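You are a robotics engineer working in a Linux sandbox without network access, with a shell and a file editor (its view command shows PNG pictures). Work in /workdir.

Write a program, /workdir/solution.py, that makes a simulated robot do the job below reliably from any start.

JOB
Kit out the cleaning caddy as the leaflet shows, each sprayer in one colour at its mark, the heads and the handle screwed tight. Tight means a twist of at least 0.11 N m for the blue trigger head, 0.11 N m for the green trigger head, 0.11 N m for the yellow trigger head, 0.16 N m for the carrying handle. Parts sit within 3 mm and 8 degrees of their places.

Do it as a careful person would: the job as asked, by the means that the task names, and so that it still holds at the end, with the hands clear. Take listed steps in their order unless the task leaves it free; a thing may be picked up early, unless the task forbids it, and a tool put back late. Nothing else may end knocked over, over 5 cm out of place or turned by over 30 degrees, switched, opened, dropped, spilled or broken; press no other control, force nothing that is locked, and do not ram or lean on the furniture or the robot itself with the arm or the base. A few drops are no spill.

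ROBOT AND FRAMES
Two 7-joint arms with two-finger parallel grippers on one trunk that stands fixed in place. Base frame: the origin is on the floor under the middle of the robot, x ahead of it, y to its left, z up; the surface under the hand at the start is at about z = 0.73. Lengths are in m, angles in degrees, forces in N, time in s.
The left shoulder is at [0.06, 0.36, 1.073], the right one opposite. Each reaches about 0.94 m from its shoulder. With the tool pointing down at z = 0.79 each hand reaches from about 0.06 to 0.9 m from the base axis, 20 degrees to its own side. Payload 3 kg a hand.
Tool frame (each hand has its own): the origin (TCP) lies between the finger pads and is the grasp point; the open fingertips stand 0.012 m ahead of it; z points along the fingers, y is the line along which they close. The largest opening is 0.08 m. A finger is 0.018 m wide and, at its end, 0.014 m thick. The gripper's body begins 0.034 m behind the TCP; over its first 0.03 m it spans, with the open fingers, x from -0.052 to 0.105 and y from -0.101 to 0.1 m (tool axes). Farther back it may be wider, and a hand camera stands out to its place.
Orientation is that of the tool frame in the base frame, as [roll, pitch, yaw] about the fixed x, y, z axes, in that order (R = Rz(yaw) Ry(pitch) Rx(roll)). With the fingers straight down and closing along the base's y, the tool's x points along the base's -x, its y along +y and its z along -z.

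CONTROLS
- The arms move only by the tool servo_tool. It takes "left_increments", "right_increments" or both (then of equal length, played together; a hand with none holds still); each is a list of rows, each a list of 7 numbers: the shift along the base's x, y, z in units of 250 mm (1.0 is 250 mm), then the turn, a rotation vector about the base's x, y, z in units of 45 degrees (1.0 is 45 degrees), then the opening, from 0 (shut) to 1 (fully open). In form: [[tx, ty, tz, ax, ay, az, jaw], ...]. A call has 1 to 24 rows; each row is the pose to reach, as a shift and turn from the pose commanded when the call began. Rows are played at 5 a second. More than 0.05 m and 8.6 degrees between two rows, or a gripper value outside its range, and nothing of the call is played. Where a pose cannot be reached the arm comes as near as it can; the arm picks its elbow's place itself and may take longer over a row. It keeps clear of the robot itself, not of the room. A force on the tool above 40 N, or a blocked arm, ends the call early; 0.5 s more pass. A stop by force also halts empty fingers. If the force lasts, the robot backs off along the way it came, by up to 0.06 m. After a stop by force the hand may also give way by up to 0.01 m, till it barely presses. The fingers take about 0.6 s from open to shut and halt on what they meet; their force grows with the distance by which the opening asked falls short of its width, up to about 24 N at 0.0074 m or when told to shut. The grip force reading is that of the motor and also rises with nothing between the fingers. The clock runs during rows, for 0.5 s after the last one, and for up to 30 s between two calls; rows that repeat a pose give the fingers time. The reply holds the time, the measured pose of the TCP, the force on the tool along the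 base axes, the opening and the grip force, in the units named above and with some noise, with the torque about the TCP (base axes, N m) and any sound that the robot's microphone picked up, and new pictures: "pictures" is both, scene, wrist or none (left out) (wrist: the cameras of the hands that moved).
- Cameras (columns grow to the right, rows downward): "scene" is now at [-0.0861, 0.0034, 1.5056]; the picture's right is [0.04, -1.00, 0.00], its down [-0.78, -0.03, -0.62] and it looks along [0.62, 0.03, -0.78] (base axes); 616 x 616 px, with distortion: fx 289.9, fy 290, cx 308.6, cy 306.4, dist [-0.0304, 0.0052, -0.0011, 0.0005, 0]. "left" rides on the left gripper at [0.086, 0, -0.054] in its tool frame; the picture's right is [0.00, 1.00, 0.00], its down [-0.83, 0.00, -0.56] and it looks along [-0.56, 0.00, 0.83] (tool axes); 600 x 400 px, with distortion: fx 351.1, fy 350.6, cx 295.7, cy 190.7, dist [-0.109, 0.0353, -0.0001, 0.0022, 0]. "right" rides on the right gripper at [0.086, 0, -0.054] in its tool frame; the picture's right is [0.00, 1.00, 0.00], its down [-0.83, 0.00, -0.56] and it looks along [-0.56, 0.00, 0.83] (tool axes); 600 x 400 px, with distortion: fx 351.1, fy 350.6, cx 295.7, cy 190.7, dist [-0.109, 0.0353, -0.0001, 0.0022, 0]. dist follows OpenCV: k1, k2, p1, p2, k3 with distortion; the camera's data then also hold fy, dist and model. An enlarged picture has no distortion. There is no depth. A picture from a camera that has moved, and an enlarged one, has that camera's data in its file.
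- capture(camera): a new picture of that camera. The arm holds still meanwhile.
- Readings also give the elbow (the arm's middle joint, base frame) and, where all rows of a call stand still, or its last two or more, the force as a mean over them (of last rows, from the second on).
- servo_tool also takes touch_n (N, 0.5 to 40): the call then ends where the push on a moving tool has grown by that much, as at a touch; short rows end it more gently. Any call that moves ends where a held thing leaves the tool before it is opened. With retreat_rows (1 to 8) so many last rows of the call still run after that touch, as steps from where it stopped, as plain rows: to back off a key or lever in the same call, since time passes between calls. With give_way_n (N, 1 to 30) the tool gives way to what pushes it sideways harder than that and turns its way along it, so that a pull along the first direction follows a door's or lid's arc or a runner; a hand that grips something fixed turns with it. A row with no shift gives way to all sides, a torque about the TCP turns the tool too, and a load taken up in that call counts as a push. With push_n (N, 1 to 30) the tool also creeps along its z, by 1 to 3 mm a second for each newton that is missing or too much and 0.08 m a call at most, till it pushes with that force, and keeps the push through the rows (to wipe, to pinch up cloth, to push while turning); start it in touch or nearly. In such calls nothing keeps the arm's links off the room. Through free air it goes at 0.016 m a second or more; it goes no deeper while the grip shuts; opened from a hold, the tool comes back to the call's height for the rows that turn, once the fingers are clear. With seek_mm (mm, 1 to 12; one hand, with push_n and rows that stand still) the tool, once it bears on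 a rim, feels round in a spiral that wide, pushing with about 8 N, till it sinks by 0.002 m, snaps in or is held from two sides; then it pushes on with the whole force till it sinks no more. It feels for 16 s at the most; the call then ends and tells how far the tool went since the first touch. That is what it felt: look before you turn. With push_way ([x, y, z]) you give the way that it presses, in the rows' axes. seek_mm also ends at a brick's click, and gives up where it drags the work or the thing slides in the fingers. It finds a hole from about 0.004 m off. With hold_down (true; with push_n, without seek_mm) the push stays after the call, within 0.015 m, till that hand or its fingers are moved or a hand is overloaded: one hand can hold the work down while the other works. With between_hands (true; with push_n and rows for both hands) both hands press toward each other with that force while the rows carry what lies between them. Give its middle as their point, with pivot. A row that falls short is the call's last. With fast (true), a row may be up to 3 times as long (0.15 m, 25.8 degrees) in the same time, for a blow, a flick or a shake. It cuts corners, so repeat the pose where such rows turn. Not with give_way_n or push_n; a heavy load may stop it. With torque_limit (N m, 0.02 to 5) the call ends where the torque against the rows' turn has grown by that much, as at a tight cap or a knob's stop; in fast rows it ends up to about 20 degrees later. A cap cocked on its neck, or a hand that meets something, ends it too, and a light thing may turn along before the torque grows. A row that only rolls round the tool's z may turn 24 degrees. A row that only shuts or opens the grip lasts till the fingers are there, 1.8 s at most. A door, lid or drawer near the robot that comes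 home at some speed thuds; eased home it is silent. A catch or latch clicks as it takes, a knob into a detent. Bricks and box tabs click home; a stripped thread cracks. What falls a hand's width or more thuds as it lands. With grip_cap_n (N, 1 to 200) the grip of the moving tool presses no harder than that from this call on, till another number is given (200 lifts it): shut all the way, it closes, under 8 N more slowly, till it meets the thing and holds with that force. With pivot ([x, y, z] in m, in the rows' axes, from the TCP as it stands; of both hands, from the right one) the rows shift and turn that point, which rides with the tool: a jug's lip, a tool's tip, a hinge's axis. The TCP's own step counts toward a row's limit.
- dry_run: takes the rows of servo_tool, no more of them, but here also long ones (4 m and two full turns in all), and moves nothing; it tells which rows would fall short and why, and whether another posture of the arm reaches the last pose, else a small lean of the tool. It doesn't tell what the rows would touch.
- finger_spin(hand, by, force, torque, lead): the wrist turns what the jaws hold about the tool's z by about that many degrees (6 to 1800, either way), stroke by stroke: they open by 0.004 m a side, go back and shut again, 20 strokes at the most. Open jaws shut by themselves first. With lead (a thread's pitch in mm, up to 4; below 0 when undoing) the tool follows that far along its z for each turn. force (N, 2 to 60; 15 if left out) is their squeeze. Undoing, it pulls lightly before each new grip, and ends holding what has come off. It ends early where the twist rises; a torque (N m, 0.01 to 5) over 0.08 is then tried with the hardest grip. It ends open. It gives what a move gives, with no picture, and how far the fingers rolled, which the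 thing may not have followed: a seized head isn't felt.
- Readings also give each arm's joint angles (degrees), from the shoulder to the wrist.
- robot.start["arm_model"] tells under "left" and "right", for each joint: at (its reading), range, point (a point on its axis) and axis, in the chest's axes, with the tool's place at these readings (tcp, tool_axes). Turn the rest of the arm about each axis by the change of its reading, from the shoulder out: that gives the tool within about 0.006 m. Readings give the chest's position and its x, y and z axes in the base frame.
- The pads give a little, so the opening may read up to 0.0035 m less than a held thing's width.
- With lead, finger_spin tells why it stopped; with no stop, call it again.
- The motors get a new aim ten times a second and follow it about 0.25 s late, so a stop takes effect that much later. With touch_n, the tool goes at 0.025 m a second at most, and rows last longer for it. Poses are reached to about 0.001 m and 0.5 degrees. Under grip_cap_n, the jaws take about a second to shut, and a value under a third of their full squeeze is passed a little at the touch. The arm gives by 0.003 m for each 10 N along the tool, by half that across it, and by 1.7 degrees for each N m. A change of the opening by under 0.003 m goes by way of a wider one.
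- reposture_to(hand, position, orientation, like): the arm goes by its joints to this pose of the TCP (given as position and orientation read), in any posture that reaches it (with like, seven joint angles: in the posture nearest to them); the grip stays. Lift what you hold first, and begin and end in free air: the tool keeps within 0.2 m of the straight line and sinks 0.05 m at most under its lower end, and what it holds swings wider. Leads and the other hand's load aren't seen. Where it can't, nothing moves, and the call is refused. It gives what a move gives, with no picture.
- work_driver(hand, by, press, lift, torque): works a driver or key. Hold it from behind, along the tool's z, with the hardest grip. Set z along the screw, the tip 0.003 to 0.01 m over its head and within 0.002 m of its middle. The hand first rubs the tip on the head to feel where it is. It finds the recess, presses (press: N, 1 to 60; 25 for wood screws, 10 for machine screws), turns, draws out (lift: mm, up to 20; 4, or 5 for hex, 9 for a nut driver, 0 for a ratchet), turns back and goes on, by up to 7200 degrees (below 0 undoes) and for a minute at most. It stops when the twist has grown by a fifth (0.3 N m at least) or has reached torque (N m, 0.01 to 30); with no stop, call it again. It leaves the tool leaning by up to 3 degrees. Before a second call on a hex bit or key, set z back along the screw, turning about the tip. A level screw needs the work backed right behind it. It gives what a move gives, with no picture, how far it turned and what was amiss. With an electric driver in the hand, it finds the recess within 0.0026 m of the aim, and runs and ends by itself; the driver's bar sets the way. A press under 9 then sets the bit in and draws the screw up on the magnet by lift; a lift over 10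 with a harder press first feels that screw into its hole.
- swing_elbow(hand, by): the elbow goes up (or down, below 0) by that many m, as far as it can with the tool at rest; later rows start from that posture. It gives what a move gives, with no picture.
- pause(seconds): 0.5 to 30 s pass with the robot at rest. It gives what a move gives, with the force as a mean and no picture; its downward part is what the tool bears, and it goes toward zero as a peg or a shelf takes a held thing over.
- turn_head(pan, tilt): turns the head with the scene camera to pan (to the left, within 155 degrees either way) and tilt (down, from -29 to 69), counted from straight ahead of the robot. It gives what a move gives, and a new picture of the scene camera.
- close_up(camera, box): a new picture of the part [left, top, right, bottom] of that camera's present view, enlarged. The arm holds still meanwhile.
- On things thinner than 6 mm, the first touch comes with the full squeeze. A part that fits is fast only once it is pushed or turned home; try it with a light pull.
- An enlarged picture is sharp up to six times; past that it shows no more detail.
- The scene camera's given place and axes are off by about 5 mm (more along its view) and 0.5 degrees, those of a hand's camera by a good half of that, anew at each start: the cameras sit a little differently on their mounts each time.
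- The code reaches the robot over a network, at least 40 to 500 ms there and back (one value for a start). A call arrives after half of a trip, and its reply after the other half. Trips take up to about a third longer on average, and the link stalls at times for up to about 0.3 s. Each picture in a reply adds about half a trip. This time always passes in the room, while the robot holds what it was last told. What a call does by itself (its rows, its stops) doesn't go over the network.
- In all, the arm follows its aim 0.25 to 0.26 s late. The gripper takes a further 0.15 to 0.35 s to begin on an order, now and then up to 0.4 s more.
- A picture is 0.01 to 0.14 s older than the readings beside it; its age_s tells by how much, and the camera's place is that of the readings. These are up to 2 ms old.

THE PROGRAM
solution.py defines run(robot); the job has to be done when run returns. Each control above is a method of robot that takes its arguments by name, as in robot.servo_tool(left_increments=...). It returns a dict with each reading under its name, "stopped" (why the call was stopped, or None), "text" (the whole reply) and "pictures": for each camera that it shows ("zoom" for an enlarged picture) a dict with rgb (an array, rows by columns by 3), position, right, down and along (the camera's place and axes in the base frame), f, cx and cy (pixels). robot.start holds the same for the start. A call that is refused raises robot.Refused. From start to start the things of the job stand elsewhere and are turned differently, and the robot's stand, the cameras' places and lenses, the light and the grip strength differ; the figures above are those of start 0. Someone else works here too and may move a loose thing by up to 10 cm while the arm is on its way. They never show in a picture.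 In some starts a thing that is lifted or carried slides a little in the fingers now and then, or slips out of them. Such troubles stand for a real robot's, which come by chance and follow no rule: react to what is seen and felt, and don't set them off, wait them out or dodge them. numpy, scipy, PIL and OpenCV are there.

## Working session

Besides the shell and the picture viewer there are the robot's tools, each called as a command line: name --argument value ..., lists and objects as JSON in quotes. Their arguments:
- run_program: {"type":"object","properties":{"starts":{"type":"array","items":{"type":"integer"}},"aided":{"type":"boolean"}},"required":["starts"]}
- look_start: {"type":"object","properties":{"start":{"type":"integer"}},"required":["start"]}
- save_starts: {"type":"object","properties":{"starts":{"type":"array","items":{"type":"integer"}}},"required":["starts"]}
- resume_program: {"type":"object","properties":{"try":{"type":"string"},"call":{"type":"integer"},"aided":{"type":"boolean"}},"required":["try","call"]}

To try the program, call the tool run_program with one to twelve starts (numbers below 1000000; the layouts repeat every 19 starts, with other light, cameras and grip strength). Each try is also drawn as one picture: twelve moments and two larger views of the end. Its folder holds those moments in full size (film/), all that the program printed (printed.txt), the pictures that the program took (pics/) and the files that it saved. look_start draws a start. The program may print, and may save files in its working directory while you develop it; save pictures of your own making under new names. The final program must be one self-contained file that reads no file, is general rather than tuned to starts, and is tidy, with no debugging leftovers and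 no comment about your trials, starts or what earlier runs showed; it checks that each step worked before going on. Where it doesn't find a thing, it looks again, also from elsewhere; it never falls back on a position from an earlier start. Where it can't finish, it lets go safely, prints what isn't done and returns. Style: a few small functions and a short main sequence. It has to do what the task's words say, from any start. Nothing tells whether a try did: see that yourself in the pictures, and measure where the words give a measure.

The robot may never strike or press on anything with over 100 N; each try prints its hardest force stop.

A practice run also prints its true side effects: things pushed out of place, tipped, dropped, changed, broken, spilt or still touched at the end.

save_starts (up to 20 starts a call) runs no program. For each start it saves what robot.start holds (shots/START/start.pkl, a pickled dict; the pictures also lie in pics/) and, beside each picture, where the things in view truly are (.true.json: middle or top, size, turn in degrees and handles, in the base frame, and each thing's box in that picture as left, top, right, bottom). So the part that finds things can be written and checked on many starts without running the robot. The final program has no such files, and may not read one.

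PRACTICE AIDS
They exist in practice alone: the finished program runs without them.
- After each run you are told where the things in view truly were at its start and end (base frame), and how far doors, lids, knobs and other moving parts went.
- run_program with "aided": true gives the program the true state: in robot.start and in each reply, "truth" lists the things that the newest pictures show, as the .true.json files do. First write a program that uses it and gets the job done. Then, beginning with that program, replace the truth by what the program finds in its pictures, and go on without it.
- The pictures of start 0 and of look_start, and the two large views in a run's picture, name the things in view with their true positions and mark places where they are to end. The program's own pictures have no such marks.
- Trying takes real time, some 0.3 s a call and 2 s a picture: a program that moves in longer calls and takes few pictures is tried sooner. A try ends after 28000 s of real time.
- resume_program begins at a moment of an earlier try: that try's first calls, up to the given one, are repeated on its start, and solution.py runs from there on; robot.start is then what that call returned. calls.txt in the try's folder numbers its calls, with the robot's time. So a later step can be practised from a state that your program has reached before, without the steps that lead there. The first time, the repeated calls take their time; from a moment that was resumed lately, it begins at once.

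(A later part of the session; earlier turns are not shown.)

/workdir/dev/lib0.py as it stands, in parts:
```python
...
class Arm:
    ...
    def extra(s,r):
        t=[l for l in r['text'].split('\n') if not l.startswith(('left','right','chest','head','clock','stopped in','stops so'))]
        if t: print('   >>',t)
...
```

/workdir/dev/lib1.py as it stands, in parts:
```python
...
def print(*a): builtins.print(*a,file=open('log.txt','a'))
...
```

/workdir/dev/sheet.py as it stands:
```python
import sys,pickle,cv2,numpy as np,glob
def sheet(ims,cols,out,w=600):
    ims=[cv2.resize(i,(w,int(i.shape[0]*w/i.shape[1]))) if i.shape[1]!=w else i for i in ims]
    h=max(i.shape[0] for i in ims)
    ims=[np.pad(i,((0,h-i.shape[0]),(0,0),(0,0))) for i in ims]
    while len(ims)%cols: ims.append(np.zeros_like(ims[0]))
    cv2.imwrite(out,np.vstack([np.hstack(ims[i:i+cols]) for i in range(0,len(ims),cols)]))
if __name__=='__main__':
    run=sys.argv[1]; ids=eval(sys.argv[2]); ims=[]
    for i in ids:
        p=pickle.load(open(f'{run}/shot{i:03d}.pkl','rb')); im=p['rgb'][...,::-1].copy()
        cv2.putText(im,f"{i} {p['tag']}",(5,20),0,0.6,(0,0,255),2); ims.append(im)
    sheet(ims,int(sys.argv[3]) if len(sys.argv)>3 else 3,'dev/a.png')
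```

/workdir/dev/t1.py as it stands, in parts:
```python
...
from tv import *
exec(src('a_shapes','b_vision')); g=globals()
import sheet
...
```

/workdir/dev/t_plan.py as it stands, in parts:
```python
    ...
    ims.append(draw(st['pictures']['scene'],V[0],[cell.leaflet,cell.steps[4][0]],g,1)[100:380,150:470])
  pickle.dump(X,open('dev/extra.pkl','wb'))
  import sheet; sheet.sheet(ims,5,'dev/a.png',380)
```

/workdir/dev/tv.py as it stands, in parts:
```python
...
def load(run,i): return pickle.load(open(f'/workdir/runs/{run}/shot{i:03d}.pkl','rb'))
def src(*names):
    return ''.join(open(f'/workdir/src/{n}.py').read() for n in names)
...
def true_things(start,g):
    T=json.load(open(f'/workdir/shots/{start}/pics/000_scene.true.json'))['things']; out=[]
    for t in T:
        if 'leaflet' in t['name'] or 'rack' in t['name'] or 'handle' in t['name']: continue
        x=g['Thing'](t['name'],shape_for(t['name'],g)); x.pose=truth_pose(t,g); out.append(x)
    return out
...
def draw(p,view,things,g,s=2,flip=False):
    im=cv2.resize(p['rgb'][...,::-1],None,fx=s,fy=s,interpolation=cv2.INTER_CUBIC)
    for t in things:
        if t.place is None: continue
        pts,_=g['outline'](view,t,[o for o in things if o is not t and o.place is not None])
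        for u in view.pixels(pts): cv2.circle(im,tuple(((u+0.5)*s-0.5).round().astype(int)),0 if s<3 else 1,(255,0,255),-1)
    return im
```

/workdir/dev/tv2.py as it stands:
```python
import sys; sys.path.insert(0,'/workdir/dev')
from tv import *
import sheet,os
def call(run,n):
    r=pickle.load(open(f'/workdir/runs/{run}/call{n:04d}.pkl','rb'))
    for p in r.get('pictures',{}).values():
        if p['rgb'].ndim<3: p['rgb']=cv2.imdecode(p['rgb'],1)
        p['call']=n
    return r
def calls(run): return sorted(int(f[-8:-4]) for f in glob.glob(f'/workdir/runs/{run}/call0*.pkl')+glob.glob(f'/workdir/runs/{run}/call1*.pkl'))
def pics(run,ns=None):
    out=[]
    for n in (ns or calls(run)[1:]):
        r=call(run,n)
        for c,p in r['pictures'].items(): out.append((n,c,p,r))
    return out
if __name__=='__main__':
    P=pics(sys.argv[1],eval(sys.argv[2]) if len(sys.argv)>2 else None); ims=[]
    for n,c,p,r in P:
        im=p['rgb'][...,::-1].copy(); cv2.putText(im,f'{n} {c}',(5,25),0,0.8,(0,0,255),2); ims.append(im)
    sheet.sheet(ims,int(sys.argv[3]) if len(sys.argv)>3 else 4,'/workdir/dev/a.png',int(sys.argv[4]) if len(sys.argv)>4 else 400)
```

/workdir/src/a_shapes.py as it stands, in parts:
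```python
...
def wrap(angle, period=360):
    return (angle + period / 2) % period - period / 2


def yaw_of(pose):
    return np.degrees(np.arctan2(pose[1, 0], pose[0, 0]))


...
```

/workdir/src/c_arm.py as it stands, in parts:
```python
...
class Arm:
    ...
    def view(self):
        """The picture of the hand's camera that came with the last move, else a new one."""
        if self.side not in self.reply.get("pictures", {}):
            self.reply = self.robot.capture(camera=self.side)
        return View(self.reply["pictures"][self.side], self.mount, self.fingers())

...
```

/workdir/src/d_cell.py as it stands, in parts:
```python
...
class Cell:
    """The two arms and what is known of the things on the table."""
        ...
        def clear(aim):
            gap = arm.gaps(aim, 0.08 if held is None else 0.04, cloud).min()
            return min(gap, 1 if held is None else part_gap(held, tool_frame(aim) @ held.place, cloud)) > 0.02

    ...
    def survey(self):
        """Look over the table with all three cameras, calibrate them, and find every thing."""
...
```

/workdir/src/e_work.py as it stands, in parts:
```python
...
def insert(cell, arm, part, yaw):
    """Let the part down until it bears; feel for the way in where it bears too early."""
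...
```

View /workdir/dev/a.png

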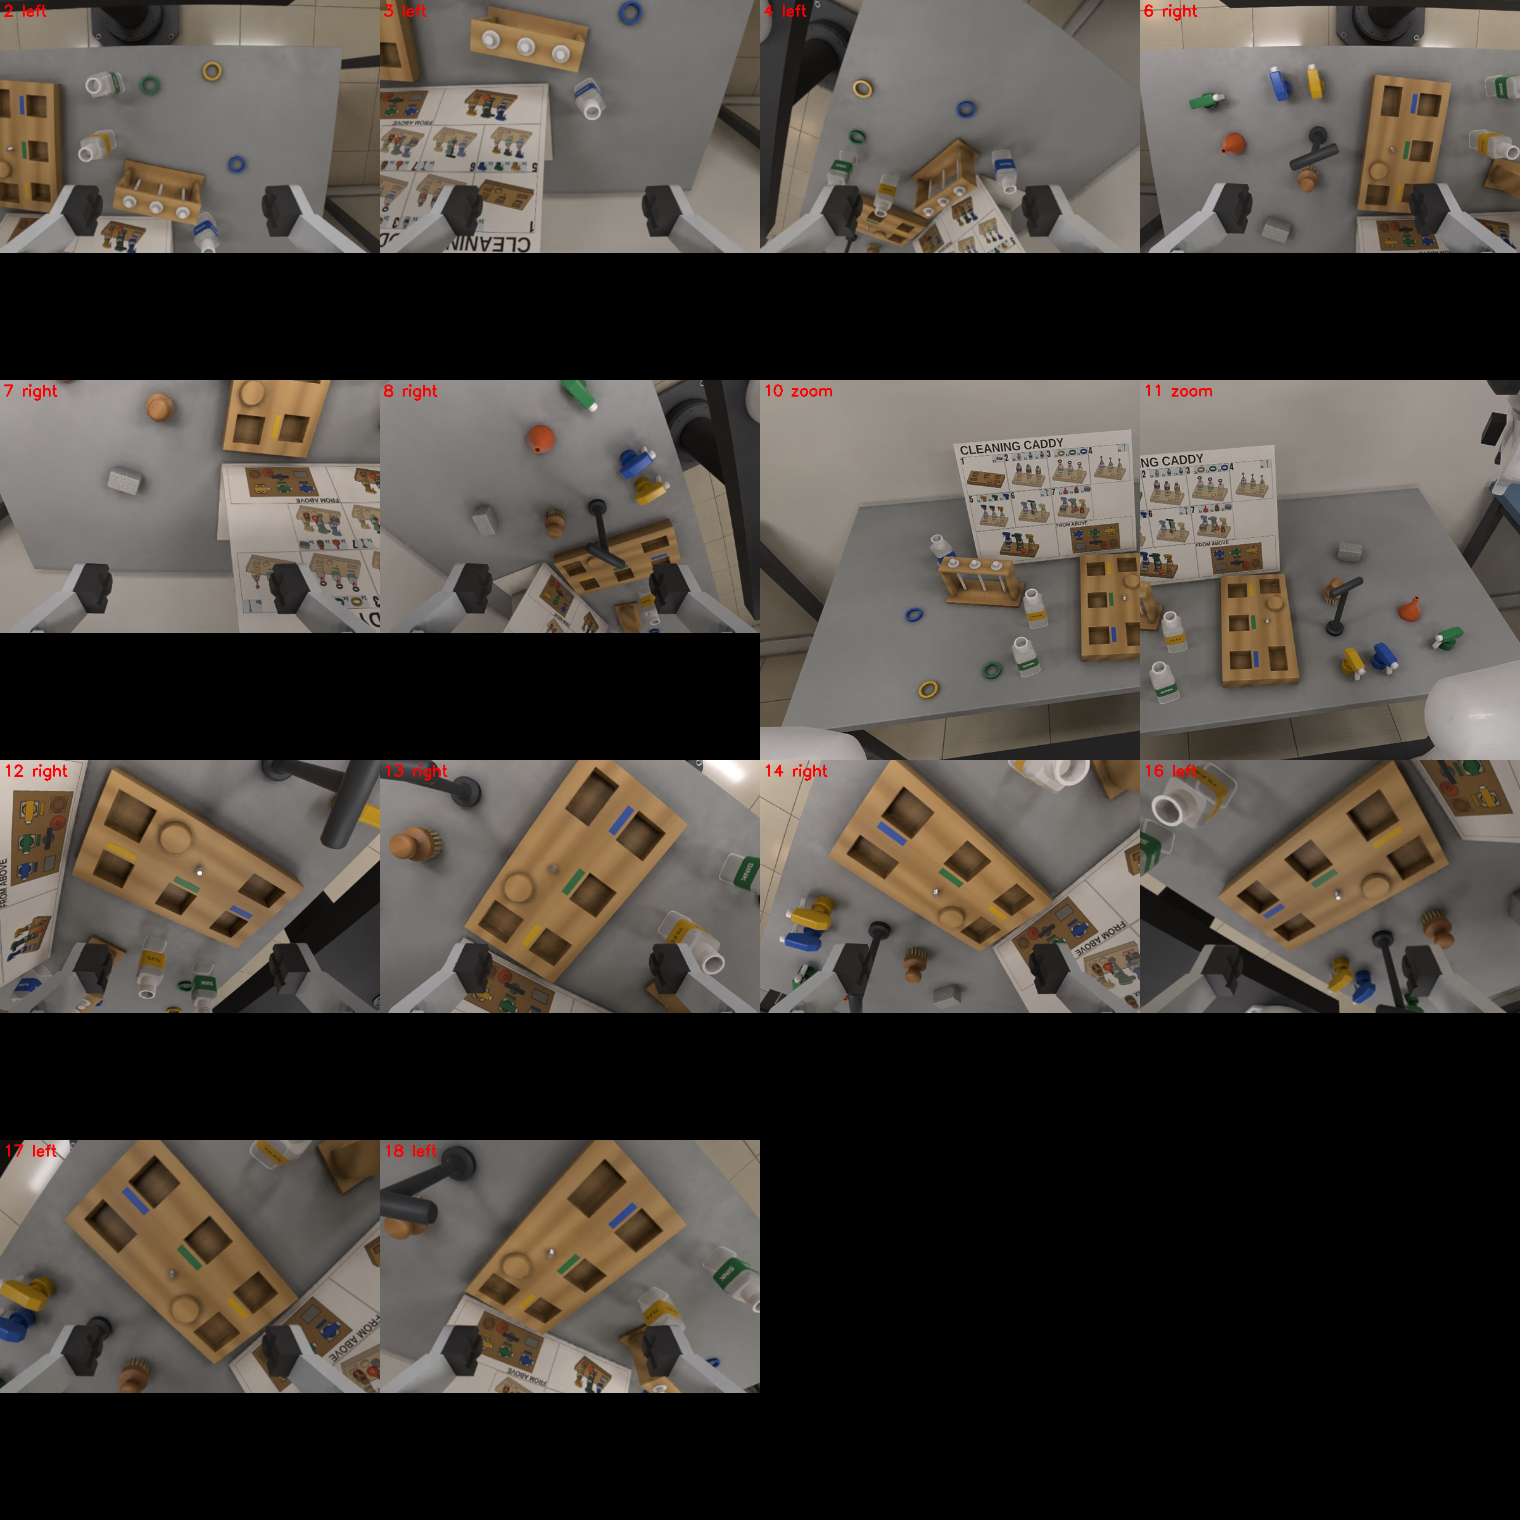

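run_program --starts '[1,2,3,4,5,7,8,9,10,11,12,13]' --aided true

```text
start 1: the program ran to its end; ended at 47 s after 18 calls; force stops 0; side effects: none; picture: runs/013_start1/film.png
truly, at the start (base frame, m): cleaning caddy middle [0.439, 0.038, 0.751], turned -6.0 degrees; blue-banded bottle middle [0.602, 0.206, 0.782], turned 107.0 degrees; blue neck ring middle [0.324, 0.37, 0.734], turned -81.0 degrees; dip tube middle [0.63, 0.467, 0.797], turned -118.0 degrees; green-banded bottle middle [0.395, 0.4, 0.782], turned 131.0 degrees; green neck ring middle [0.387, 0.193, 0.734], turned -138.0 degrees; dip tube middle [0.606, 0.423, 0.797], turned -118.0 degrees; yellow-banded bottle middle [0.398, 0.3, 0.782], turned 2.0 degrees; yellow neck ring middle [0.476, 0.174, 0.734], turned 62.0 degrees; dip tube middle [0.582, 0.379, 0.797], turned -118.0 degrees; pumice block middle [0.577, -0.155, 0.748], turned -90.0 degrees; round scrubbing brush middle [0.597, -0.276, 0.76], turned 79.0 degrees; small orange funnel middle [0.492, -0.312, 0.759], turned -177.0 degrees; blue trigger head middle [0.49, -0.134, 0.756], turned -29.0 degrees; green trigger head middle [0.343, -0.309, 0.756], turned -159.0 degrees; yellow trigger head middle [0.362, -0.118, 0.756], turned -165.0 degrees
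truly, at the end (base frame, m): cleaning caddy middle [0.439, 0.038, 0.751], turned -6.0 degrees; blue-banded bottle middle [0.602, 0.206, 0.782], turned 107.0 degrees; blue neck ring middle [0.324, 0.37, 0.734], turned -81.0 degrees; dip tube middle [0.63, 0.467, 0.797], turned -118.0 degrees; green-banded bottle middle [0.395, 0.4, 0.782], turned 131.0 degrees; green neck ring middle [0.387, 0.193, 0.734], turned -138.0 degrees; dip tube middle [0.606, 0.423, 0.797], turned -118.0 degrees; yellow-banded bottle middle [0.398, 0.3, 0.782], turned 2.0 degrees; yellow neck ring middle [0.476, 0.174, 0.734], turned 62.0 degrees; dip tube middle [0.582, 0.379, 0.797], turned -118.0 degrees; pumice block middle [0.577, -0.155, 0.748], turned -90.0 degrees; round scrubbing brush middle [0.597, -0.276, 0.76], turned 79.0 degrees; small orange funnel middle [0.492, -0.312, 0.759], turned -177.0 degrees; blue trigger head middle [0.49, -0.134, 0.756], turned -29.0 degrees; green trigger head middle [0.343, -0.309, 0.756], turned -159.0 degrees; yellow trigger head middle [0.362, -0.118, 0.756], turned -165.0 degrees

start 2: the program ran to its end; ended at 52 s after 18 calls; force stops 0; side effects: none; picture: runs/013_start2/film.png
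truly, at the start (base frame, m): cleaning caddy middle [0.516, -0.039, 0.751], turned -100.0 degrees; blue-banded bottle middle [0.357, 0.102, 0.782], turned 84.0 degrees; blue neck ring middle [0.421, 0.345, 0.734], turned 96.0 degrees; dip tube middle [0.513, 0.284, 0.797], turned -91.0 degrees; green-banded bottle middle [0.681, 0.135, 0.782], turned 67.0 degrees; green neck ring middle [0.309, 0.348, 0.734], turned -97.0 degrees; dip tube middle [0.512, 0.234, 0.797], turned -91.0 degrees; yellow-banded bottle middle [0.361, 0.022, 0.782], turned -144.0 degrees; yellow neck ring middle [0.522, 0.405, 0.734], turned -144.0 degrees; dip tube middle [0.511, 0.184, 0.797], turned -91.0 degrees; pumice block middle [0.366, -0.275, 0.748], turned -47.0 degrees; round scrubbing brush middle [0.326, -0.162, 0.76], turned 108.0 degrees; small orange funnel middle [0.459, -0.425, 0.759], turned 83.0 degrees; blue trigger head middle [0.324, -0.375, 0.756], turned 143.0 degrees; green trigger head middle [0.338, -0.466, 0.756], turned 156.0 degrees; yellow trigger head middle [0.452, -0.276, 0.756], turned -25.0 degrees
truly, at the end (base frame, m): cleaning caddy middle [0.516, -0.039, 0.751], turned -100.0 degrees; blue-banded bottle middle [0.357, 0.102, 0.782], turned 84.0 degrees; blue neck ring middle [0.421, 0.345, 0.734], turned 96.0 degrees; dip tube middle [0.513, 0.284, 0.797], turned -91.0 degrees; green-banded bottle middle [0.681, 0.135, 0.782], turned 67.0 degrees; green neck ring middle [0.309, 0.348, 0.734], turned -97.0 degrees; dip tube middle [0.512, 0.234, 0.797], turned -91.0 degrees; yellow-banded bottle middle [0.361, 0.022, 0.782], turned -144.0 degrees; yellow neck ring middle [0.522, 0.405, 0.734], turned -144.0 degrees; dip tube middle [0.511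, 0.184, 0.797], turned -91.0 degrees; pumice block middle [0.366, -0.275, 0.748], turned -47.0 degrees; round scrubbing brush middle [0.326, -0.162, 0.76], turned 108.0 degrees; small orange funnel middle [0.459, -0.425, 0.759], turned 83.0 degrees; blue trigger head middle [0.324, -0.375, 0.756], turned 143.0 degrees; green trigger head middle [0.338, -0.466, 0.756], turned 156.0 degrees; yellow trigger head middle [0.452, -0.276, 0.756], turned -25.0 degrees

start 3: the program ran to its end; ended at 47 s after 18 calls; force stops 0; side effects: none; picture: runs/013_start3/film.png
truly, at the start (base frame, m): cleaning caddy middle [0.452, -0.004, 0.751], turned 97.0 degrees; blue-banded bottle middle [0.649, 0.155, 0.782], turned 58.0 degrees; blue neck ring middle [0.309, 0.353, 0.734], turned 146.0 degrees; dip tube middle [0.599, 0.368, 0.797], turned -93.0 degrees; green-banded bottle middle [0.686, 0.268, 0.782], turned 102.0 degrees; green neck ring middle [0.449, 0.502, 0.734], turned -132.0 degrees; dip tube middle [0.596, 0.318, 0.797], turned -93.0 degrees; yellow-banded bottle middle [0.386, 0.405, 0.782], turned -20.0 degrees; yellow neck ring middle [0.415, 0.286, 0.734], turned -7.0 degrees; dip tube middle [0.593, 0.268, 0.797], turned -93.0 degrees; pumice block middle [0.546, -0.394, 0.748], turned -50.0 degrees; round scrubbing brush middle [0.638, 0.035, 0.76], turned 87.0 degrees; small orange funnel middle [0.673, -0.392, 0.759], turned -92.0 degrees; blue trigger head middle [0.349, -0.254, 0.756], turned 103.0 degrees; green trigger head middle [0.407, -0.38, 0.756], turned 156.0 degrees; yellow trigger head middle [0.457, -0.244, 0.756], turned 40.0 degrees
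truly, at the end (base frame, m): cleaning caddy middle [0.452, -0.004, 0.751], turned 97.0 degrees; blue-banded bottle middle [0.649, 0.155, 0.782], turned 58.0 degrees; blue neck ring middle [0.309, 0.353, 0.734], turned 146.0 degrees; dip tube middle [0.599, 0.368, 0.797], turned -93.0 degrees; green-banded bottle middle [0.686, 0.268, 0.782], turned 102.0 degrees; green neck ring middle [0.449, 0.502, 0.734], turned -132.0 degrees; dip tube middle [0.596, 0.318, 0.797], turned -93.0 degrees; yellow-banded bottle middle [0.386, 0.405, 0.782], turned -20.0 degrees; yellow neck ring middle [0.415, 0.286, 0.734], turned -7.0 degrees; dip tube middle [0.593, 0.268, 0.797], turned -93.0 degrees; pumice block middle [0.546, -0.394, 0.748], turned -50.0 degrees; round scrubbing brush middle [0.638, 0.035, 0.76], turned 87.0 degrees; small orange funnel middle [0.673, -0.392, 0.759], turned -92.0 degrees; blue trigger head middle [0.349, -0.254, 0.756], turned 103.0 degrees; green trigger head middle [0.407, -0.38, 0.756], turned 156.0 degrees; yellow trigger head middle [0.457, -0.244, 0.756], turned 40.0 degrees

start 4: the program ran to its end; ended at 47 s after 18 calls; force stops 0; side effects: none; picture: runs/013_start4/film.png
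truly, at the start (base frame, m): cleaning caddy middle [0.504, 0.053, 0.751], turned -175.0 degrees; blue-banded bottle middle [0.561, 0.204, 0.782], turned -114.0 degrees; blue neck ring middle [0.445, 0.5, 0.734], turned -87.0 degrees; dip tube middle [0.599, 0.472, 0.797], turned -119.0 degrees; green-banded bottle middle [0.778, 0.334, 0.782], turned 91.0 degrees; green neck ring middle [0.7, 0.148, 0.734], turned 3.0 degrees; dip tube middle [0.574, 0.428, 0.797], turned -119.0 degrees; yellow-banded bottle middle [0.372, 0.436, 0.782], turned 66.0 degrees; yellow neck ring middle [0.479, 0.256, 0.734], turned 64.0 degrees; dip tube middle [0.549, 0.384, 0.797], turned -119.0 degrees; pumice block middle [0.533, -0.201, 0.748], turned 104.0 degrees; round scrubbing brush middle [0.634, -0.374, 0.76], turned 21.0 degrees; small orange funnel middle [0.458, -0.367, 0.759], turned -161.0 degrees; blue trigger head middle [0.448, -0.207, 0.756], turned 148.0 degrees; green trigger head middle [0.453, -0.285, 0.756], turned 23.0 degrees; yellow trigger head middle [0.41, -0.132, 0.756], turned 15.0 degrees
truly, at the end (base frame, m): cleaning caddy middle [0.504, 0.053, 0.751], turned -175.0 degrees; blue-banded bottle middle [0.561, 0.204, 0.782], turned -114.0 degrees; blue neck ring middle [0.445, 0.5, 0.734], turned -87.0 degrees; dip tube middle [0.599, 0.472, 0.797], turned -119.0 degrees; green-banded bottle middle [0.778, 0.334, 0.782], turned 91.0 degrees; green neck ring middle [0.7, 0.148, 0.734], turned 3.0 degrees; dip tube middle [0.574, 0.428, 0.797], turned -119.0 degrees; yellow-banded bottle middle [0.372, 0.436, 0.782], turned 66.0 degrees; yellow neck ring middle [0.479, 0.256, 0.734], turned 64.0 degrees; dip tube middle [0.549, 0.384, 0.797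], turned -119.0 degrees; pumice block middle [0.533, -0.201, 0.748], turned 104.0 degrees; round scrubbing brush middle [0.634, -0.374, 0.76], turned 21.0 degrees; small orange funnel middle [0.458, -0.367, 0.759], turned -161.0 degrees; blue trigger head middle [0.448, -0.207, 0.756], turned 148.0 degrees; green trigger head middle [0.453, -0.285, 0.756], turned 23.0 degrees; yellow trigger head middle [0.41, -0.132, 0.756], turned 15.0 degrees

start 5: the program ran to its end; ended at 56 s after 18 calls; force stops 0; side effects: none; picture: runs/013_start5/film.png
truly, at the start (base frame, m): cleaning caddy middle [0.503, -0.01, 0.751], turned 149.0 degrees; blue-banded bottle middle [0.36, 0.363, 0.782], turned 2.0 degrees; blue neck ring middle [0.316, 0.245, 0.734], turned 93.0 degrees; dip tube middle [0.51, 0.322, 0.797], turned -123.0 degrees; green-banded bottle middle [0.378, 0.478, 0.782], turned 36.0 degrees; green neck ring middle [0.606, 0.414, 0.734], turned -8.0 degrees; dip tube middle [0.482, 0.281, 0.797], turned -123.0 degrees; yellow-banded bottle middle [0.261, -0.025, 0.782], turned -24.0 degrees; yellow neck ring middle [0.267, 0.311, 0.734], turned 143.0 degrees; dip tube middle [0.455, 0.239, 0.797], turned -123.0 degrees; pumice block middle [0.382, -0.241, 0.748], turned -84.0 degrees; round scrubbing brush middle [0.38, -0.349, 0.76], turned -100.0 degrees; small orange funnel middle [0.474, -0.336, 0.759], turned 86.0 degrees; blue trigger head middle [0.272, -0.294, 0.756], turned -103.0 degrees; green trigger head middle [0.421, -0.51, 0.756], turned -51.0 degrees; yellow trigger head middle [0.279, -0.137, 0.756], turned 122.0 degrees
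truly, at the end (base frame, m): cleaning caddy middle [0.503, -0.01, 0.751], turned 149.0 degrees; blue-banded bottle middle [0.36, 0.363, 0.782], turned 2.0 degrees; blue neck ring middle [0.316, 0.245, 0.734], turned 93.0 degrees; dip tube middle [0.51, 0.322, 0.797], turned -123.0 degrees; green-banded bottle middle [0.378, 0.478, 0.782], turned 36.0 degrees; green neck ring middle [0.606, 0.414, 0.734], turned -8.0 degrees; dip tube middle [0.482, 0.281, 0.797], turned -123.0 degrees; yellow-banded bottle middle [0.261, -0.025, 0.782], turned -24.0 degrees; yellow neck ring middle [0.267, 0.311, 0.734], turned 143.0 degrees; dip tube middle [0.455, 0.239, 0.797], turned -123.0 degrees; pumice block middle [0.382, -0.241, 0.748], turned -84.0 degrees; round scrubbing brush middle [0.38, -0.349, 0.76], turned -100.0 degrees; small orange funnel middle [0.474, -0.336, 0.759], turned 86.0 degrees; blue trigger head middle [0.272, -0.294, 0.756], turned -103.0 degrees; green trigger head middle [0.421, -0.51, 0.756], turned -51.0 degrees; yellow trigger head middle [0.279, -0.137, 0.756], turned 122.0 degrees

start 7: the program ran to its end; ended at 48 s after 18 calls; force stops 0; side effects: none; picture: runs/013_start7/film.png
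truly, at the start (base frame, m): cleaning caddy middle [0.393, -0.003, 0.751], turned 2.0 degrees; blue-banded bottle middle [0.259, 0.426, 0.782], turned -87.0 degrees; blue neck ring middle [0.426, 0.468, 0.734], turned 20.0 degrees; dip tube middle [0.531, 0.406, 0.797], turned -93.0 degrees; green-banded bottle middle [0.638, 0.304, 0.782], turned -171.0 degrees; green neck ring middle [0.51, 0.18, 0.734], turned -6.0 degrees; dip tube middle [0.528, 0.356, 0.797], turned -93.0 degrees; yellow-banded bottle middle [0.313, 0.21, 0.782], turned 158.0 degrees; yellow neck ring middle [0.361, 0.375, 0.734], turned 65.0 degrees; dip tube middle [0.526, 0.306, 0.797], turned -93.0 degrees; pumice block middle [0.614, 0.014, 0.748], turned 152.0 degrees; round scrubbing brush middle [0.519, -0.398, 0.76], turned -46.0 degrees; small orange funnel middle [0.641, -0.262, 0.759], turned 173.0 degrees; blue trigger head middle [0.41, -0.243, 0.756], turned 180.0 degrees; green trigger head middle [0.326, -0.323, 0.756], turned 36.0 degrees; yellow trigger head middle [0.306, -0.211, 0.756], turned -56.0 degrees
truly, at the end (base frame, m): cleaning caddy middle [0.393, -0.003, 0.751], turned 2.0 degrees; blue-banded bottle middle [0.259, 0.426, 0.782], turned -87.0 degrees; blue neck ring middle [0.426, 0.468, 0.734], turned 20.0 degrees; dip tube middle [0.531, 0.406, 0.797], turned -93.0 degrees; green-banded bottle middle [0.638, 0.304, 0.782], turned -171.0 degrees; green neck ring middle [0.51, 0.18, 0.734], turned -6.0 degrees; dip tube middle [0.528, 0.356, 0.797], turned -93.0 degrees; yellow-banded bottle middle [0.313, 0.21, 0.782], turned 158.0 degrees; yellow neck ring middle [0.361, 0.375, 0.734], turned 65.0 degrees; dip tube middle [0.526, 0.306, 0.797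], turned -93.0 degrees; pumice block middle [0.614, 0.014, 0.748], turned 152.0 degrees; round scrubbing brush middle [0.519, -0.398, 0.76], turned -46.0 degrees; small orange funnel middle [0.641, -0.262, 0.759], turned 173.0 degrees; blue trigger head middle [0.41, -0.243, 0.756], turned 180.0 degrees; green trigger head middle [0.326, -0.323, 0.756], turned 36.0 degrees; yellow trigger head middle [0.306, -0.211, 0.756], turned -56.0 degrees

start 8: the program ran to its end; ended at 53 s after 18 calls; force stops 0; side effects: none; picture: runs/013_start8/film.png
truly, at the start (base frame, m): cleaning caddy middle [0.442, 0.089, 0.751], turned -95.0 degrees; blue-banded bottle middle [0.433, 0.612, 0.782], turned -110.0 degrees; blue neck ring middle [0.352, 0.559, 0.734], turned 111.0 degrees; dip tube middle [0.537, 0.423, 0.797], turned -86.0 degrees; green-banded bottle middle [0.63, 0.338, 0.782], turned 114.0 degrees; green neck ring middle [0.453, 0.443, 0.734], turned -177.0 degrees; dip tube middle [0.541, 0.373, 0.797], turned -86.0 degrees; yellow-banded bottle middle [0.391, 0.297, 0.782], turned -174.0 degrees; yellow neck ring middle [0.303, 0.336, 0.734], turned 62.0 degrees; dip tube middle [0.544, 0.323, 0.797], turned -86.0 degrees; pumice block middle [0.497, -0.25, 0.748], turned 5.0 degrees; round scrubbing brush middle [0.419, -0.4, 0.76], turned -130.0 degrees; small orange funnel middle [0.312, -0.146, 0.759], turned 138.0 degrees; blue trigger head middle [0.445, -0.14, 0.756], turned 76.0 degrees; green trigger head middle [0.438, -0.321, 0.756], turned 8.0 degrees; yellow trigger head middle [0.293, -0.042, 0.756], turned -177.0 degrees
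truly, at the end (base frame, m): cleaning caddy middle [0.442, 0.089, 0.751], turned -95.0 degrees; blue-banded bottle middle [0.433, 0.612, 0.782], turned -110.0 degrees; blue neck ring middle [0.352, 0.559, 0.734], turned 111.0 degrees; dip tube middle [0.537, 0.423, 0.797], turned -86.0 degrees; green-banded bottle middle [0.63, 0.338, 0.782], turned 114.0 degrees; green neck ring middle [0.453, 0.443, 0.734], turned -177.0 degrees; dip tube middle [0.541, 0.373, 0.797], turned -86.0 degrees; yellow-banded bottle middle [0.391, 0.297, 0.782], turned -174.0 degrees; yellow neck ring middle [0.303, 0.336, 0.734], turned 62.0 degrees; dip tube middle [0.544, 0.323, 0.797], turned -86.0 degrees; pumice block middle [0.497, -0.25, 0.748], turned 5.0 degrees; round scrubbing brush middle [0.419, -0.4, 0.76], turned -130.0 degrees; small orange funnel middle [0.312, -0.146, 0.759], turned 138.0 degrees; blue trigger head middle [0.445, -0.14, 0.756], turned 76.0 degrees; green trigger head middle [0.438, -0.321, 0.756], turned 8.0 degrees; yellow trigger head middle [0.293, -0.042, 0.756], turned -177.0 degrees

start 9: the program ran to its end; ended at 49 s after 18 calls; force stops 0; side effects: none; picture: runs/013_start9/film.png
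truly, at the start (base frame, m): cleaning caddy middle [0.563, 0.003, 0.751], turned -87.0 degrees; blue-banded bottle middle [0.476, 0.22, 0.782], turned 144.0 degrees; blue neck ring middle [0.453, 0.369, 0.734], turned 7.0 degrees; dip tube middle [0.588, 0.396, 0.797], turned -60.0 degrees; green-banded bottle middle [0.369, 0.271, 0.782], turned -62.0 degrees; green neck ring middle [0.43, 0.07, 0.734], turned 22.0 degrees; dip tube middle [0.613, 0.353, 0.797], turned -60.0 degrees; yellow-banded bottle middle [0.699, 0.031, 0.782], turned 76.0 degrees; yellow neck ring middle [0.38, -0.023, 0.734], turned 44.0 degrees; dip tube middle [0.638, 0.309, 0.797], turned -60.0 degrees; pumice block middle [0.795, -0.415, 0.748], turned 32.0 degrees; round scrubbing brush middle [0.517, -0.319, 0.76], turned 163.0 degrees; small orange funnel middle [0.405, -0.103, 0.759], turned -79.0 degrees; blue trigger head middle [0.437, -0.226, 0.756], turned -70.0 degrees; green trigger head middle [0.401, -0.414, 0.756], turned 158.0 degrees; yellow trigger head middle [0.355, -0.33, 0.756], turned 86.0 degrees
truly, at the end (base frame, m): cleaning caddy middle [0.563, 0.003, 0.751], turned -87.0 degrees; blue-banded bottle middle [0.476, 0.22, 0.782], turned 144.0 degrees; blue neck ring middle [0.453, 0.369, 0.734], turned 7.0 degrees; dip tube middle [0.588, 0.396, 0.797], turned -60.0 degrees; green-banded bottle middle [0.369, 0.271, 0.782], turned -62.0 degrees; green neck ring middle [0.43, 0.07, 0.734], turned 22.0 degrees; dip tube middle [0.613, 0.353, 0.797], turned -60.0 degrees; yellow-banded bottle middle [0.699, 0.031, 0.782], turned 76.0 degrees; yellow neck ring middle [0.38, -0.023, 0.734], turned 44.0 degrees; dip tube middle [0.638, 0.309, 0.797], turned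 -60.0 degrees; pumice block middle [0.795, -0.415, 0.748], turned 32.0 degrees; round scrubbing brush middle [0.517, -0.319, 0.76], turned 163.0 degrees; small orange funnel middle [0.405, -0.103, 0.759], turned -79.0 degrees; blue trigger head middle [0.437, -0.226, 0.756], turned -70.0 degrees; green trigger head middle [0.401, -0.414, 0.756], turned 158.0 degrees; yellow trigger head middle [0.355, -0.33, 0.756], turned 86.0 degrees

start 10: the program ran to its end; ended at 55 s after 18 calls; force stops 0; side effects: none; picture: runs/013_start10/film.png
truly, at the start (base frame, m): cleaning caddy middle [0.589, -0.071, 0.751], turned 8.0 degrees; blue-banded bottle middle [0.608, 0.083, 0.782], turned 82.0 degrees; blue neck ring middle [0.597, 0.451, 0.734], turned -128.0 degrees; dip tube middle [0.767, 0.215, 0.797], turned -118.0 degrees; green-banded bottle middle [0.89, 0.275, 0.782], turned -110.0 degrees; green neck ring middle [0.512, 0.115, 0.734], turned 146.0 degrees; dip tube middle [0.744, 0.171, 0.797], turned -118.0 degrees; yellow-banded bottle middle [0.708, 0.311, 0.782], turned 95.0 degrees; yellow neck ring middle [0.485, 0.198, 0.734], turned 54.0 degrees; dip tube middle [0.721, 0.126, 0.797], turned -118.0 degrees; pumice block middle [0.685, -0.348, 0.748], turned 1.0 degrees; round scrubbing brush middle [0.472, -0.448, 0.76], turned 170.0 degrees; small orange funnel middle [0.677, -0.223, 0.759], turned -113.0 degrees; blue trigger head middle [0.484, -0.338, 0.756], turned -17.0 degrees; green trigger head middle [0.685, -0.5, 0.756], turned 24.0 degrees; yellow trigger head middle [0.555, -0.26, 0.756], turned -34.0 degrees
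truly, at the end (base frame, m): cleaning caddy middle [0.589, -0.071, 0.751], turned 8.0 degrees; blue-banded bottle middle [0.608, 0.083, 0.782], turned 82.0 degrees; blue neck ring middle [0.597, 0.451, 0.734], turned -128.0 degrees; dip tube middle [0.767, 0.215, 0.797], turned -118.0 degrees; green-banded bottle middle [0.89, 0.275, 0.782], turned -110.0 degrees; green neck ring middle [0.512, 0.115, 0.734], turned 146.0 degrees; dip tube middle [0.744, 0.171, 0.797], turned -118.0 degrees; yellow-banded bottle middle [0.708, 0.311, 0.782], turned 95.0 degrees; yellow neck ring middle [0.485, 0.198, 0.734], turned 54.0 degrees; dip tube middle [0.721, 0.126, 0.797], turned -118.0 degrees; pumice block middle [0.685, -0.348, 0.748], turned 1.0 degrees; round scrubbing brush middle [0.472, -0.448, 0.76], turned 170.0 degrees; small orange funnel middle [0.677, -0.223, 0.759], turned -113.0 degrees; blue trigger head middle [0.484, -0.338, 0.756], turned -17.0 degrees; green trigger head middle [0.685, -0.5, 0.756], turned 24.0 degrees; yellow trigger head middle [0.555, -0.26, 0.756], turned -34.0 degrees

start 11: the program ran to its end; ended at 46 s after 18 calls; force stops 0; side effects: none; picture: runs/013_start11/film.png
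truly, at the start (base frame, m): cleaning caddy middle [0.471, -0.085, 0.751], turned 30.0 degrees; blue-banded bottle middle [0.561, 0.181, 0.782], turned 2.0 degrees; blue neck ring middle [0.351, 0.306, 0.734], turned -85.0 degrees; dip tube middle [0.48, 0.244, 0.797], turned -91.0 degrees; green-banded bottle middle [0.261, 0.172, 0.782], turned 92.0 degrees; green neck ring middle [0.32, 0.125, 0.734], turned -87.0 degrees; dip tube middle [0.479, 0.194, 0.797], turned -91.0 degrees; yellow-banded bottle middle [0.587, 0.275, 0.782], turned -28.0 degrees; yellow neck ring middle [0.259, 0.107, 0.734], turned 151.0 degrees; dip tube middle [0.479, 0.144, 0.797], turned -91.0 degrees; pumice block middle [0.638, -0.447, 0.748], turned 11.0 degrees; round scrubbing brush middle [0.434, -0.273, 0.76], turned 89.0 degrees; small orange funnel middle [0.42, -0.451, 0.759], turned 94.0 degrees; blue trigger head middle [0.332, -0.365, 0.756], turned 159.0 degrees; green trigger head middle [0.286, -0.468, 0.756], turned -8.0 degrees; yellow trigger head middle [0.239, -0.159, 0.756], turned -93.0 degrees
truly, at the end (base frame, m): cleaning caddy middle [0.471, -0.085, 0.751], turned 30.0 degrees; blue-banded bottle middle [0.561, 0.181, 0.782], turned 2.0 degrees; blue neck ring middle [0.351, 0.306, 0.734], turned -85.0 degrees; dip tube middle [0.48, 0.244, 0.797], turned -91.0 degrees; green-banded bottle middle [0.261, 0.172, 0.782], turned 92.0 degrees; green neck ring middle [0.32, 0.125, 0.734], turned -87.0 degrees; dip tube middle [0.479, 0.194, 0.797], turned -91.0 degrees; yellow-banded bottle middle [0.587, 0.275, 0.782], turned -28.0 degrees; yellow neck ring middle [0.259, 0.107, 0.734], turned 151.0 degrees; dip tube middle [0.479, 0.144, 0.797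], turned -91.0 degrees; pumice block middle [0.638, -0.447, 0.748], turned 11.0 degrees; round scrubbing brush middle [0.434, -0.273, 0.76], turned 89.0 degrees; small orange funnel middle [0.42, -0.451, 0.759], turned 94.0 degrees; blue trigger head middle [0.332, -0.365, 0.756], turned 159.0 degrees; green trigger head middle [0.286, -0.468, 0.756], turned -8.0 degrees; yellow trigger head middle [0.239, -0.159, 0.756], turned -93.0 degrees

start 12: the program ran to its end; ended at 50 s after 18 calls; force stops 0; side effects: none; picture: runs/013_start12/film.png
truly, at the start (base frame, m): cleaning caddy middle [0.645, -0.006, 0.751], turned 25.0 degrees; blue-banded bottle middle [0.478, 0.211, 0.782], turned 18.0 degrees; blue neck ring middle [0.43, 0.069, 0.734], turned 108.0 degrees; dip tube middle [0.676, 0.293, 0.797], turned -98.0 degrees; green-banded bottle middle [0.505, 0.328, 0.782], turned 160.0 degrees; green neck ring middle [0.514, 0.471, 0.734], turned 39.0 degrees; dip tube middle [0.669, 0.244, 0.797], turned -98.0 degrees; yellow-banded bottle middle [0.767, 0.304, 0.782], turned 131.0 degrees; yellow neck ring middle [0.418, 0.325, 0.734], turned -178.0 degrees; dip tube middle [0.662, 0.194, 0.797], turned -98.0 degrees; pumice block middle [0.589, -0.312, 0.748], turned -109.0 degrees; round scrubbing brush middle [0.564, -0.408, 0.76], turned 82.0 degrees; small orange funnel middle [0.515, -0.272, 0.759], turned 19.0 degrees; blue trigger head middle [0.398, -0.273, 0.756], turned -24.0 degrees; green trigger head middle [0.439, -0.386, 0.756], turned -23.0 degrees; yellow trigger head middle [0.48, -0.18, 0.756], turned 10.0 degrees
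truly, at the end (base frame, m): cleaning caddy middle [0.645, -0.006, 0.751], turned 25.0 degrees; blue-banded bottle middle [0.478, 0.211, 0.782], turned 18.0 degrees; blue neck ring middle [0.43, 0.069, 0.734], turned 108.0 degrees; dip tube middle [0.676, 0.293, 0.797], turned -98.0 degrees; green-banded bottle middle [0.505, 0.328, 0.782], turned 160.0 degrees; green neck ring middle [0.514, 0.471, 0.734], turned 39.0 degrees; dip tube middle [0.669, 0.244, 0.797], turned -98.0 degrees; yellow-banded bottle middle [0.767, 0.304, 0.782], turned 131.0 degrees; yellow neck ring middle [0.418, 0.325, 0.734], turned -178.0 degrees; dip tube middle [0.662, 0.194, 0.797], turned -98.0 degrees; pumice block middle [0.589, -0.312, 0.748], turned -109.0 degrees; round scrubbing brush middle [0.564, -0.408, 0.76], turned 82.0 degrees; small orange funnel middle [0.515, -0.272, 0.759], turned 19.0 degrees; blue trigger head middle [0.398, -0.273, 0.756], turned -24.0 degrees; green trigger head middle [0.439, -0.386, 0.756], turned -23.0 degrees; yellow trigger head middle [0.48, -0.18, 0.756], turned 10.0 degrees

start 13: the program ran to its end; ended at 45 s after 18 calls; force stops 0; side effects: none; picture: runs/013_start13/film.png
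truly, at the start (base frame, m): cleaning caddy middle [0.45, -0.05, 0.751], turned -90.0 degrees; blue-banded bottle middle [0.264, 0.015, 0.782], turned 2.0 degrees; blue neck ring middle [0.332, -0.002, 0.734], turned -148.0 degrees; dip tube middle [0.596, 0.265, 0.797], turned -96.0 degrees; green-banded bottle middle [0.458, 0.162, 0.782], turned 125.0 degrees; green neck ring middle [0.261, -0.077, 0.734], turned 63.0 degrees; dip tube middle [0.59, 0.215, 0.797], turned -96.0 degrees; yellow-banded bottle middle [0.598, -0.019, 0.782], turned -176.0 degrees; yellow neck ring middle [0.314, 0.09, 0.734], turned 56.0 degrees; dip tube middle [0.585, 0.165, 0.797], turned -96.0 degrees; pumice block middle [0.58, -0.158, 0.748], turned 175.0 degrees; round scrubbing brush middle [0.331, -0.535, 0.76], turned -72.0 degrees; small orange funnel middle [0.631, -0.251, 0.759], turned -162.0 degrees; blue trigger head middle [0.514, -0.409, 0.756], turned 51.0 degrees; green trigger head middle [0.279, -0.316, 0.756], turned -122.0 degrees; yellow trigger head middle [0.426, -0.273, 0.756], turned 113.0 degrees
truly, at the end (base frame, m): cleaning caddy middle [0.45, -0.05, 0.751], turned -90.0 degrees; blue-banded bottle middle [0.264, 0.015, 0.782], turned 2.0 degrees; blue neck ring middle [0.332, -0.002, 0.734], turned -148.0 degrees; dip tube middle [0.596, 0.265, 0.797], turned -96.0 degrees; green-banded bottle middle [0.458, 0.162, 0.782], turned 125.0 degrees; green neck ring middle [0.261, -0.077, 0.734], turned 63.0 degrees; dip tube middle [0.59, 0.215, 0.797], turned -96.0 degrees; yellow-banded bottle middle [0.598, -0.019, 0.782], turned -176.0 degrees; yellow neck ring middle [0.314, 0.09, 0.734], turned 56.0 degrees; dip tube middle [0.585, 0.165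, 0.797], turned -96.0 degrees; pumice block middle [0.58, -0.158, 0.748], turned 175.0 degrees; round scrubbing brush middle [0.331, -0.535, 0.76], turned -72.0 degrees; small orange funnel middle [0.631, -0.251, 0.759], turned -162.0 degrees; blue trigger head middle [0.514, -0.409, 0.756], turned 51.0 degrees; green trigger head middle [0.279, -0.316, 0.756], turned -122.0 degrees; yellow trigger head middle [0.426, -0.273, 0.756], turned 113.0 degrees
```

```bash
cd /workdir && cat > dev/t_survey.py <<'E'
# offline: replay the recorded survey pictures through the present code
import sys; sys.path.insert(0,'/workdir/dev')
from tv2 import *
exec(src('a_shapes','b_vision','c_arm','d_cell','e_work')); g=globals()
def note(*a): pass
class Fake:
    def __init__(s,run):
        s.start=call(run,0); P=pics(run)
        s.q={k:[r for n,c,p,r in P if c==k] for k in ('left','right','zoom')}
    def close_up(s,**k): return s.q['zoom'].pop(0)
def glance(self,arm,aim):
    arm.reply=self.robot.q[arm.side].pop(0); return arm.view()
Cell.glance=glance; Cell.park=lambda s,a:None
LOG=[]
def find(self,t): LOG.append('MISSING '+t.name)
Cell.find=find
_s,_f,_r=search,fit,Cell.recognise
R={}
def search(t,*a,**k):
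    r=_s(t,*a,**k); R[t.name]=[r if np.isscalar(r) else (r[0][0] if len(r) else 0),0]; return r
def fit(t,*a,**k):
    q=_f(t,*a,**k)
    if t.name in R and not (len(a)>2 and len(a[2])>6): R[t.name][1]=max(q,R[t.name][1])
    return q
def rec(self,t,views,*a,**k):
    self.views=views; return _r(self,t,views,*a,**k)
Cell.recognise=rec
def runname(s): return os.path.basename(sorted(glob.glob(f'/workdir/runs/01[23]_start{s}'))[-1])
if __name__=='__main__':
  ims=[]; X=pickle.load(open('dev/extra.pkl','rb')) if os.path.exists('dev/extra.pkl') else {}
  for s in eval(sys.argv[1]):
    run=runname(s); cell=Cell(Fake(run)); t0=time.process_time(); LOG.clear(); R.clear()
    try: cell.survey()
    except Exception as e: print(s,'EXC',repr(e)); continue
    T=true_things(s,g); out=[]
    for t in cell.loose+cell.tubes:
        if t.place is None: continue
        m=[x for x in T if (t.name.replace(' bottle','-banded bottle') if 'tube' not in t.name else 'tube') in x.name]
        e=''
        if m:
            d=min(np.linalg.norm((t.pose-x.pose)[:2,3])*1000 for x in m); a=wrap(yaw_of(t.pose)-yaw_of(m[0].pose),t.shape.period) if t.shape.period else 0
            e=f' {d:.0f}'+(f'!!!{a:.0f}d' if d>4 or abs(a)>5 else '')
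        r=R.get(t.name)
        out.append((f'{t.name[:1]+t.name.split()[-1][:1] if " " in t.name else t.name[:3]} {r[0]:.1f}/{r[1]:.2f}'.replace('0.','.') if r else 't')+e)
        X[s,t.name]=t.pose
    print(s,f'{time.process_time()-t0:.0f}s','|'.join(out),*LOG)
    P=pics(run); k=int(sys.argv[2]) if len(sys.argv)>2 else 0
    pic=[p for n,c,p,r in P if c=='zoom'][k]
    ims.append(draw(pic,cell.views[k],cell.loose,g,1))
  pickle.dump(X,open('dev/extra.pkl','wb'))
  sheet.sheet(ims,4,'dev/a.png',400)
E
python dev/t_survey.py "range(14)"
```

```text
Traceback (most recent call last):
  File "/workdir/dev/t_survey.py", line 41, in <module>
    d=min(np.linalg.norm((t.pose-x.pose)[:2,3])*1000 for x in m); a=wrap(yaw_of(t.pose)-yaw_of(m[0].pose),t.shape.period) if t.shape.period else 0
  File "/workdir/dev/t_survey.py", line 41, in <genexpr>
    d=min(np.linalg.norm((t.pose-x.pose)[:2,3])*1000 for x in m); a=wrap(yaw_of(t.pose)-yaw_of(m[0].pose),t.shape.period) if t.shape.period else 0
                          ^^^^^^
  File "<string>", line 243, in pose
ValueError: matmul: Input operand 0 does not have enough dimensions (has 0, gufunc core with signature (n?,k),(k,m?)->(n?,m?) requires 1)
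```

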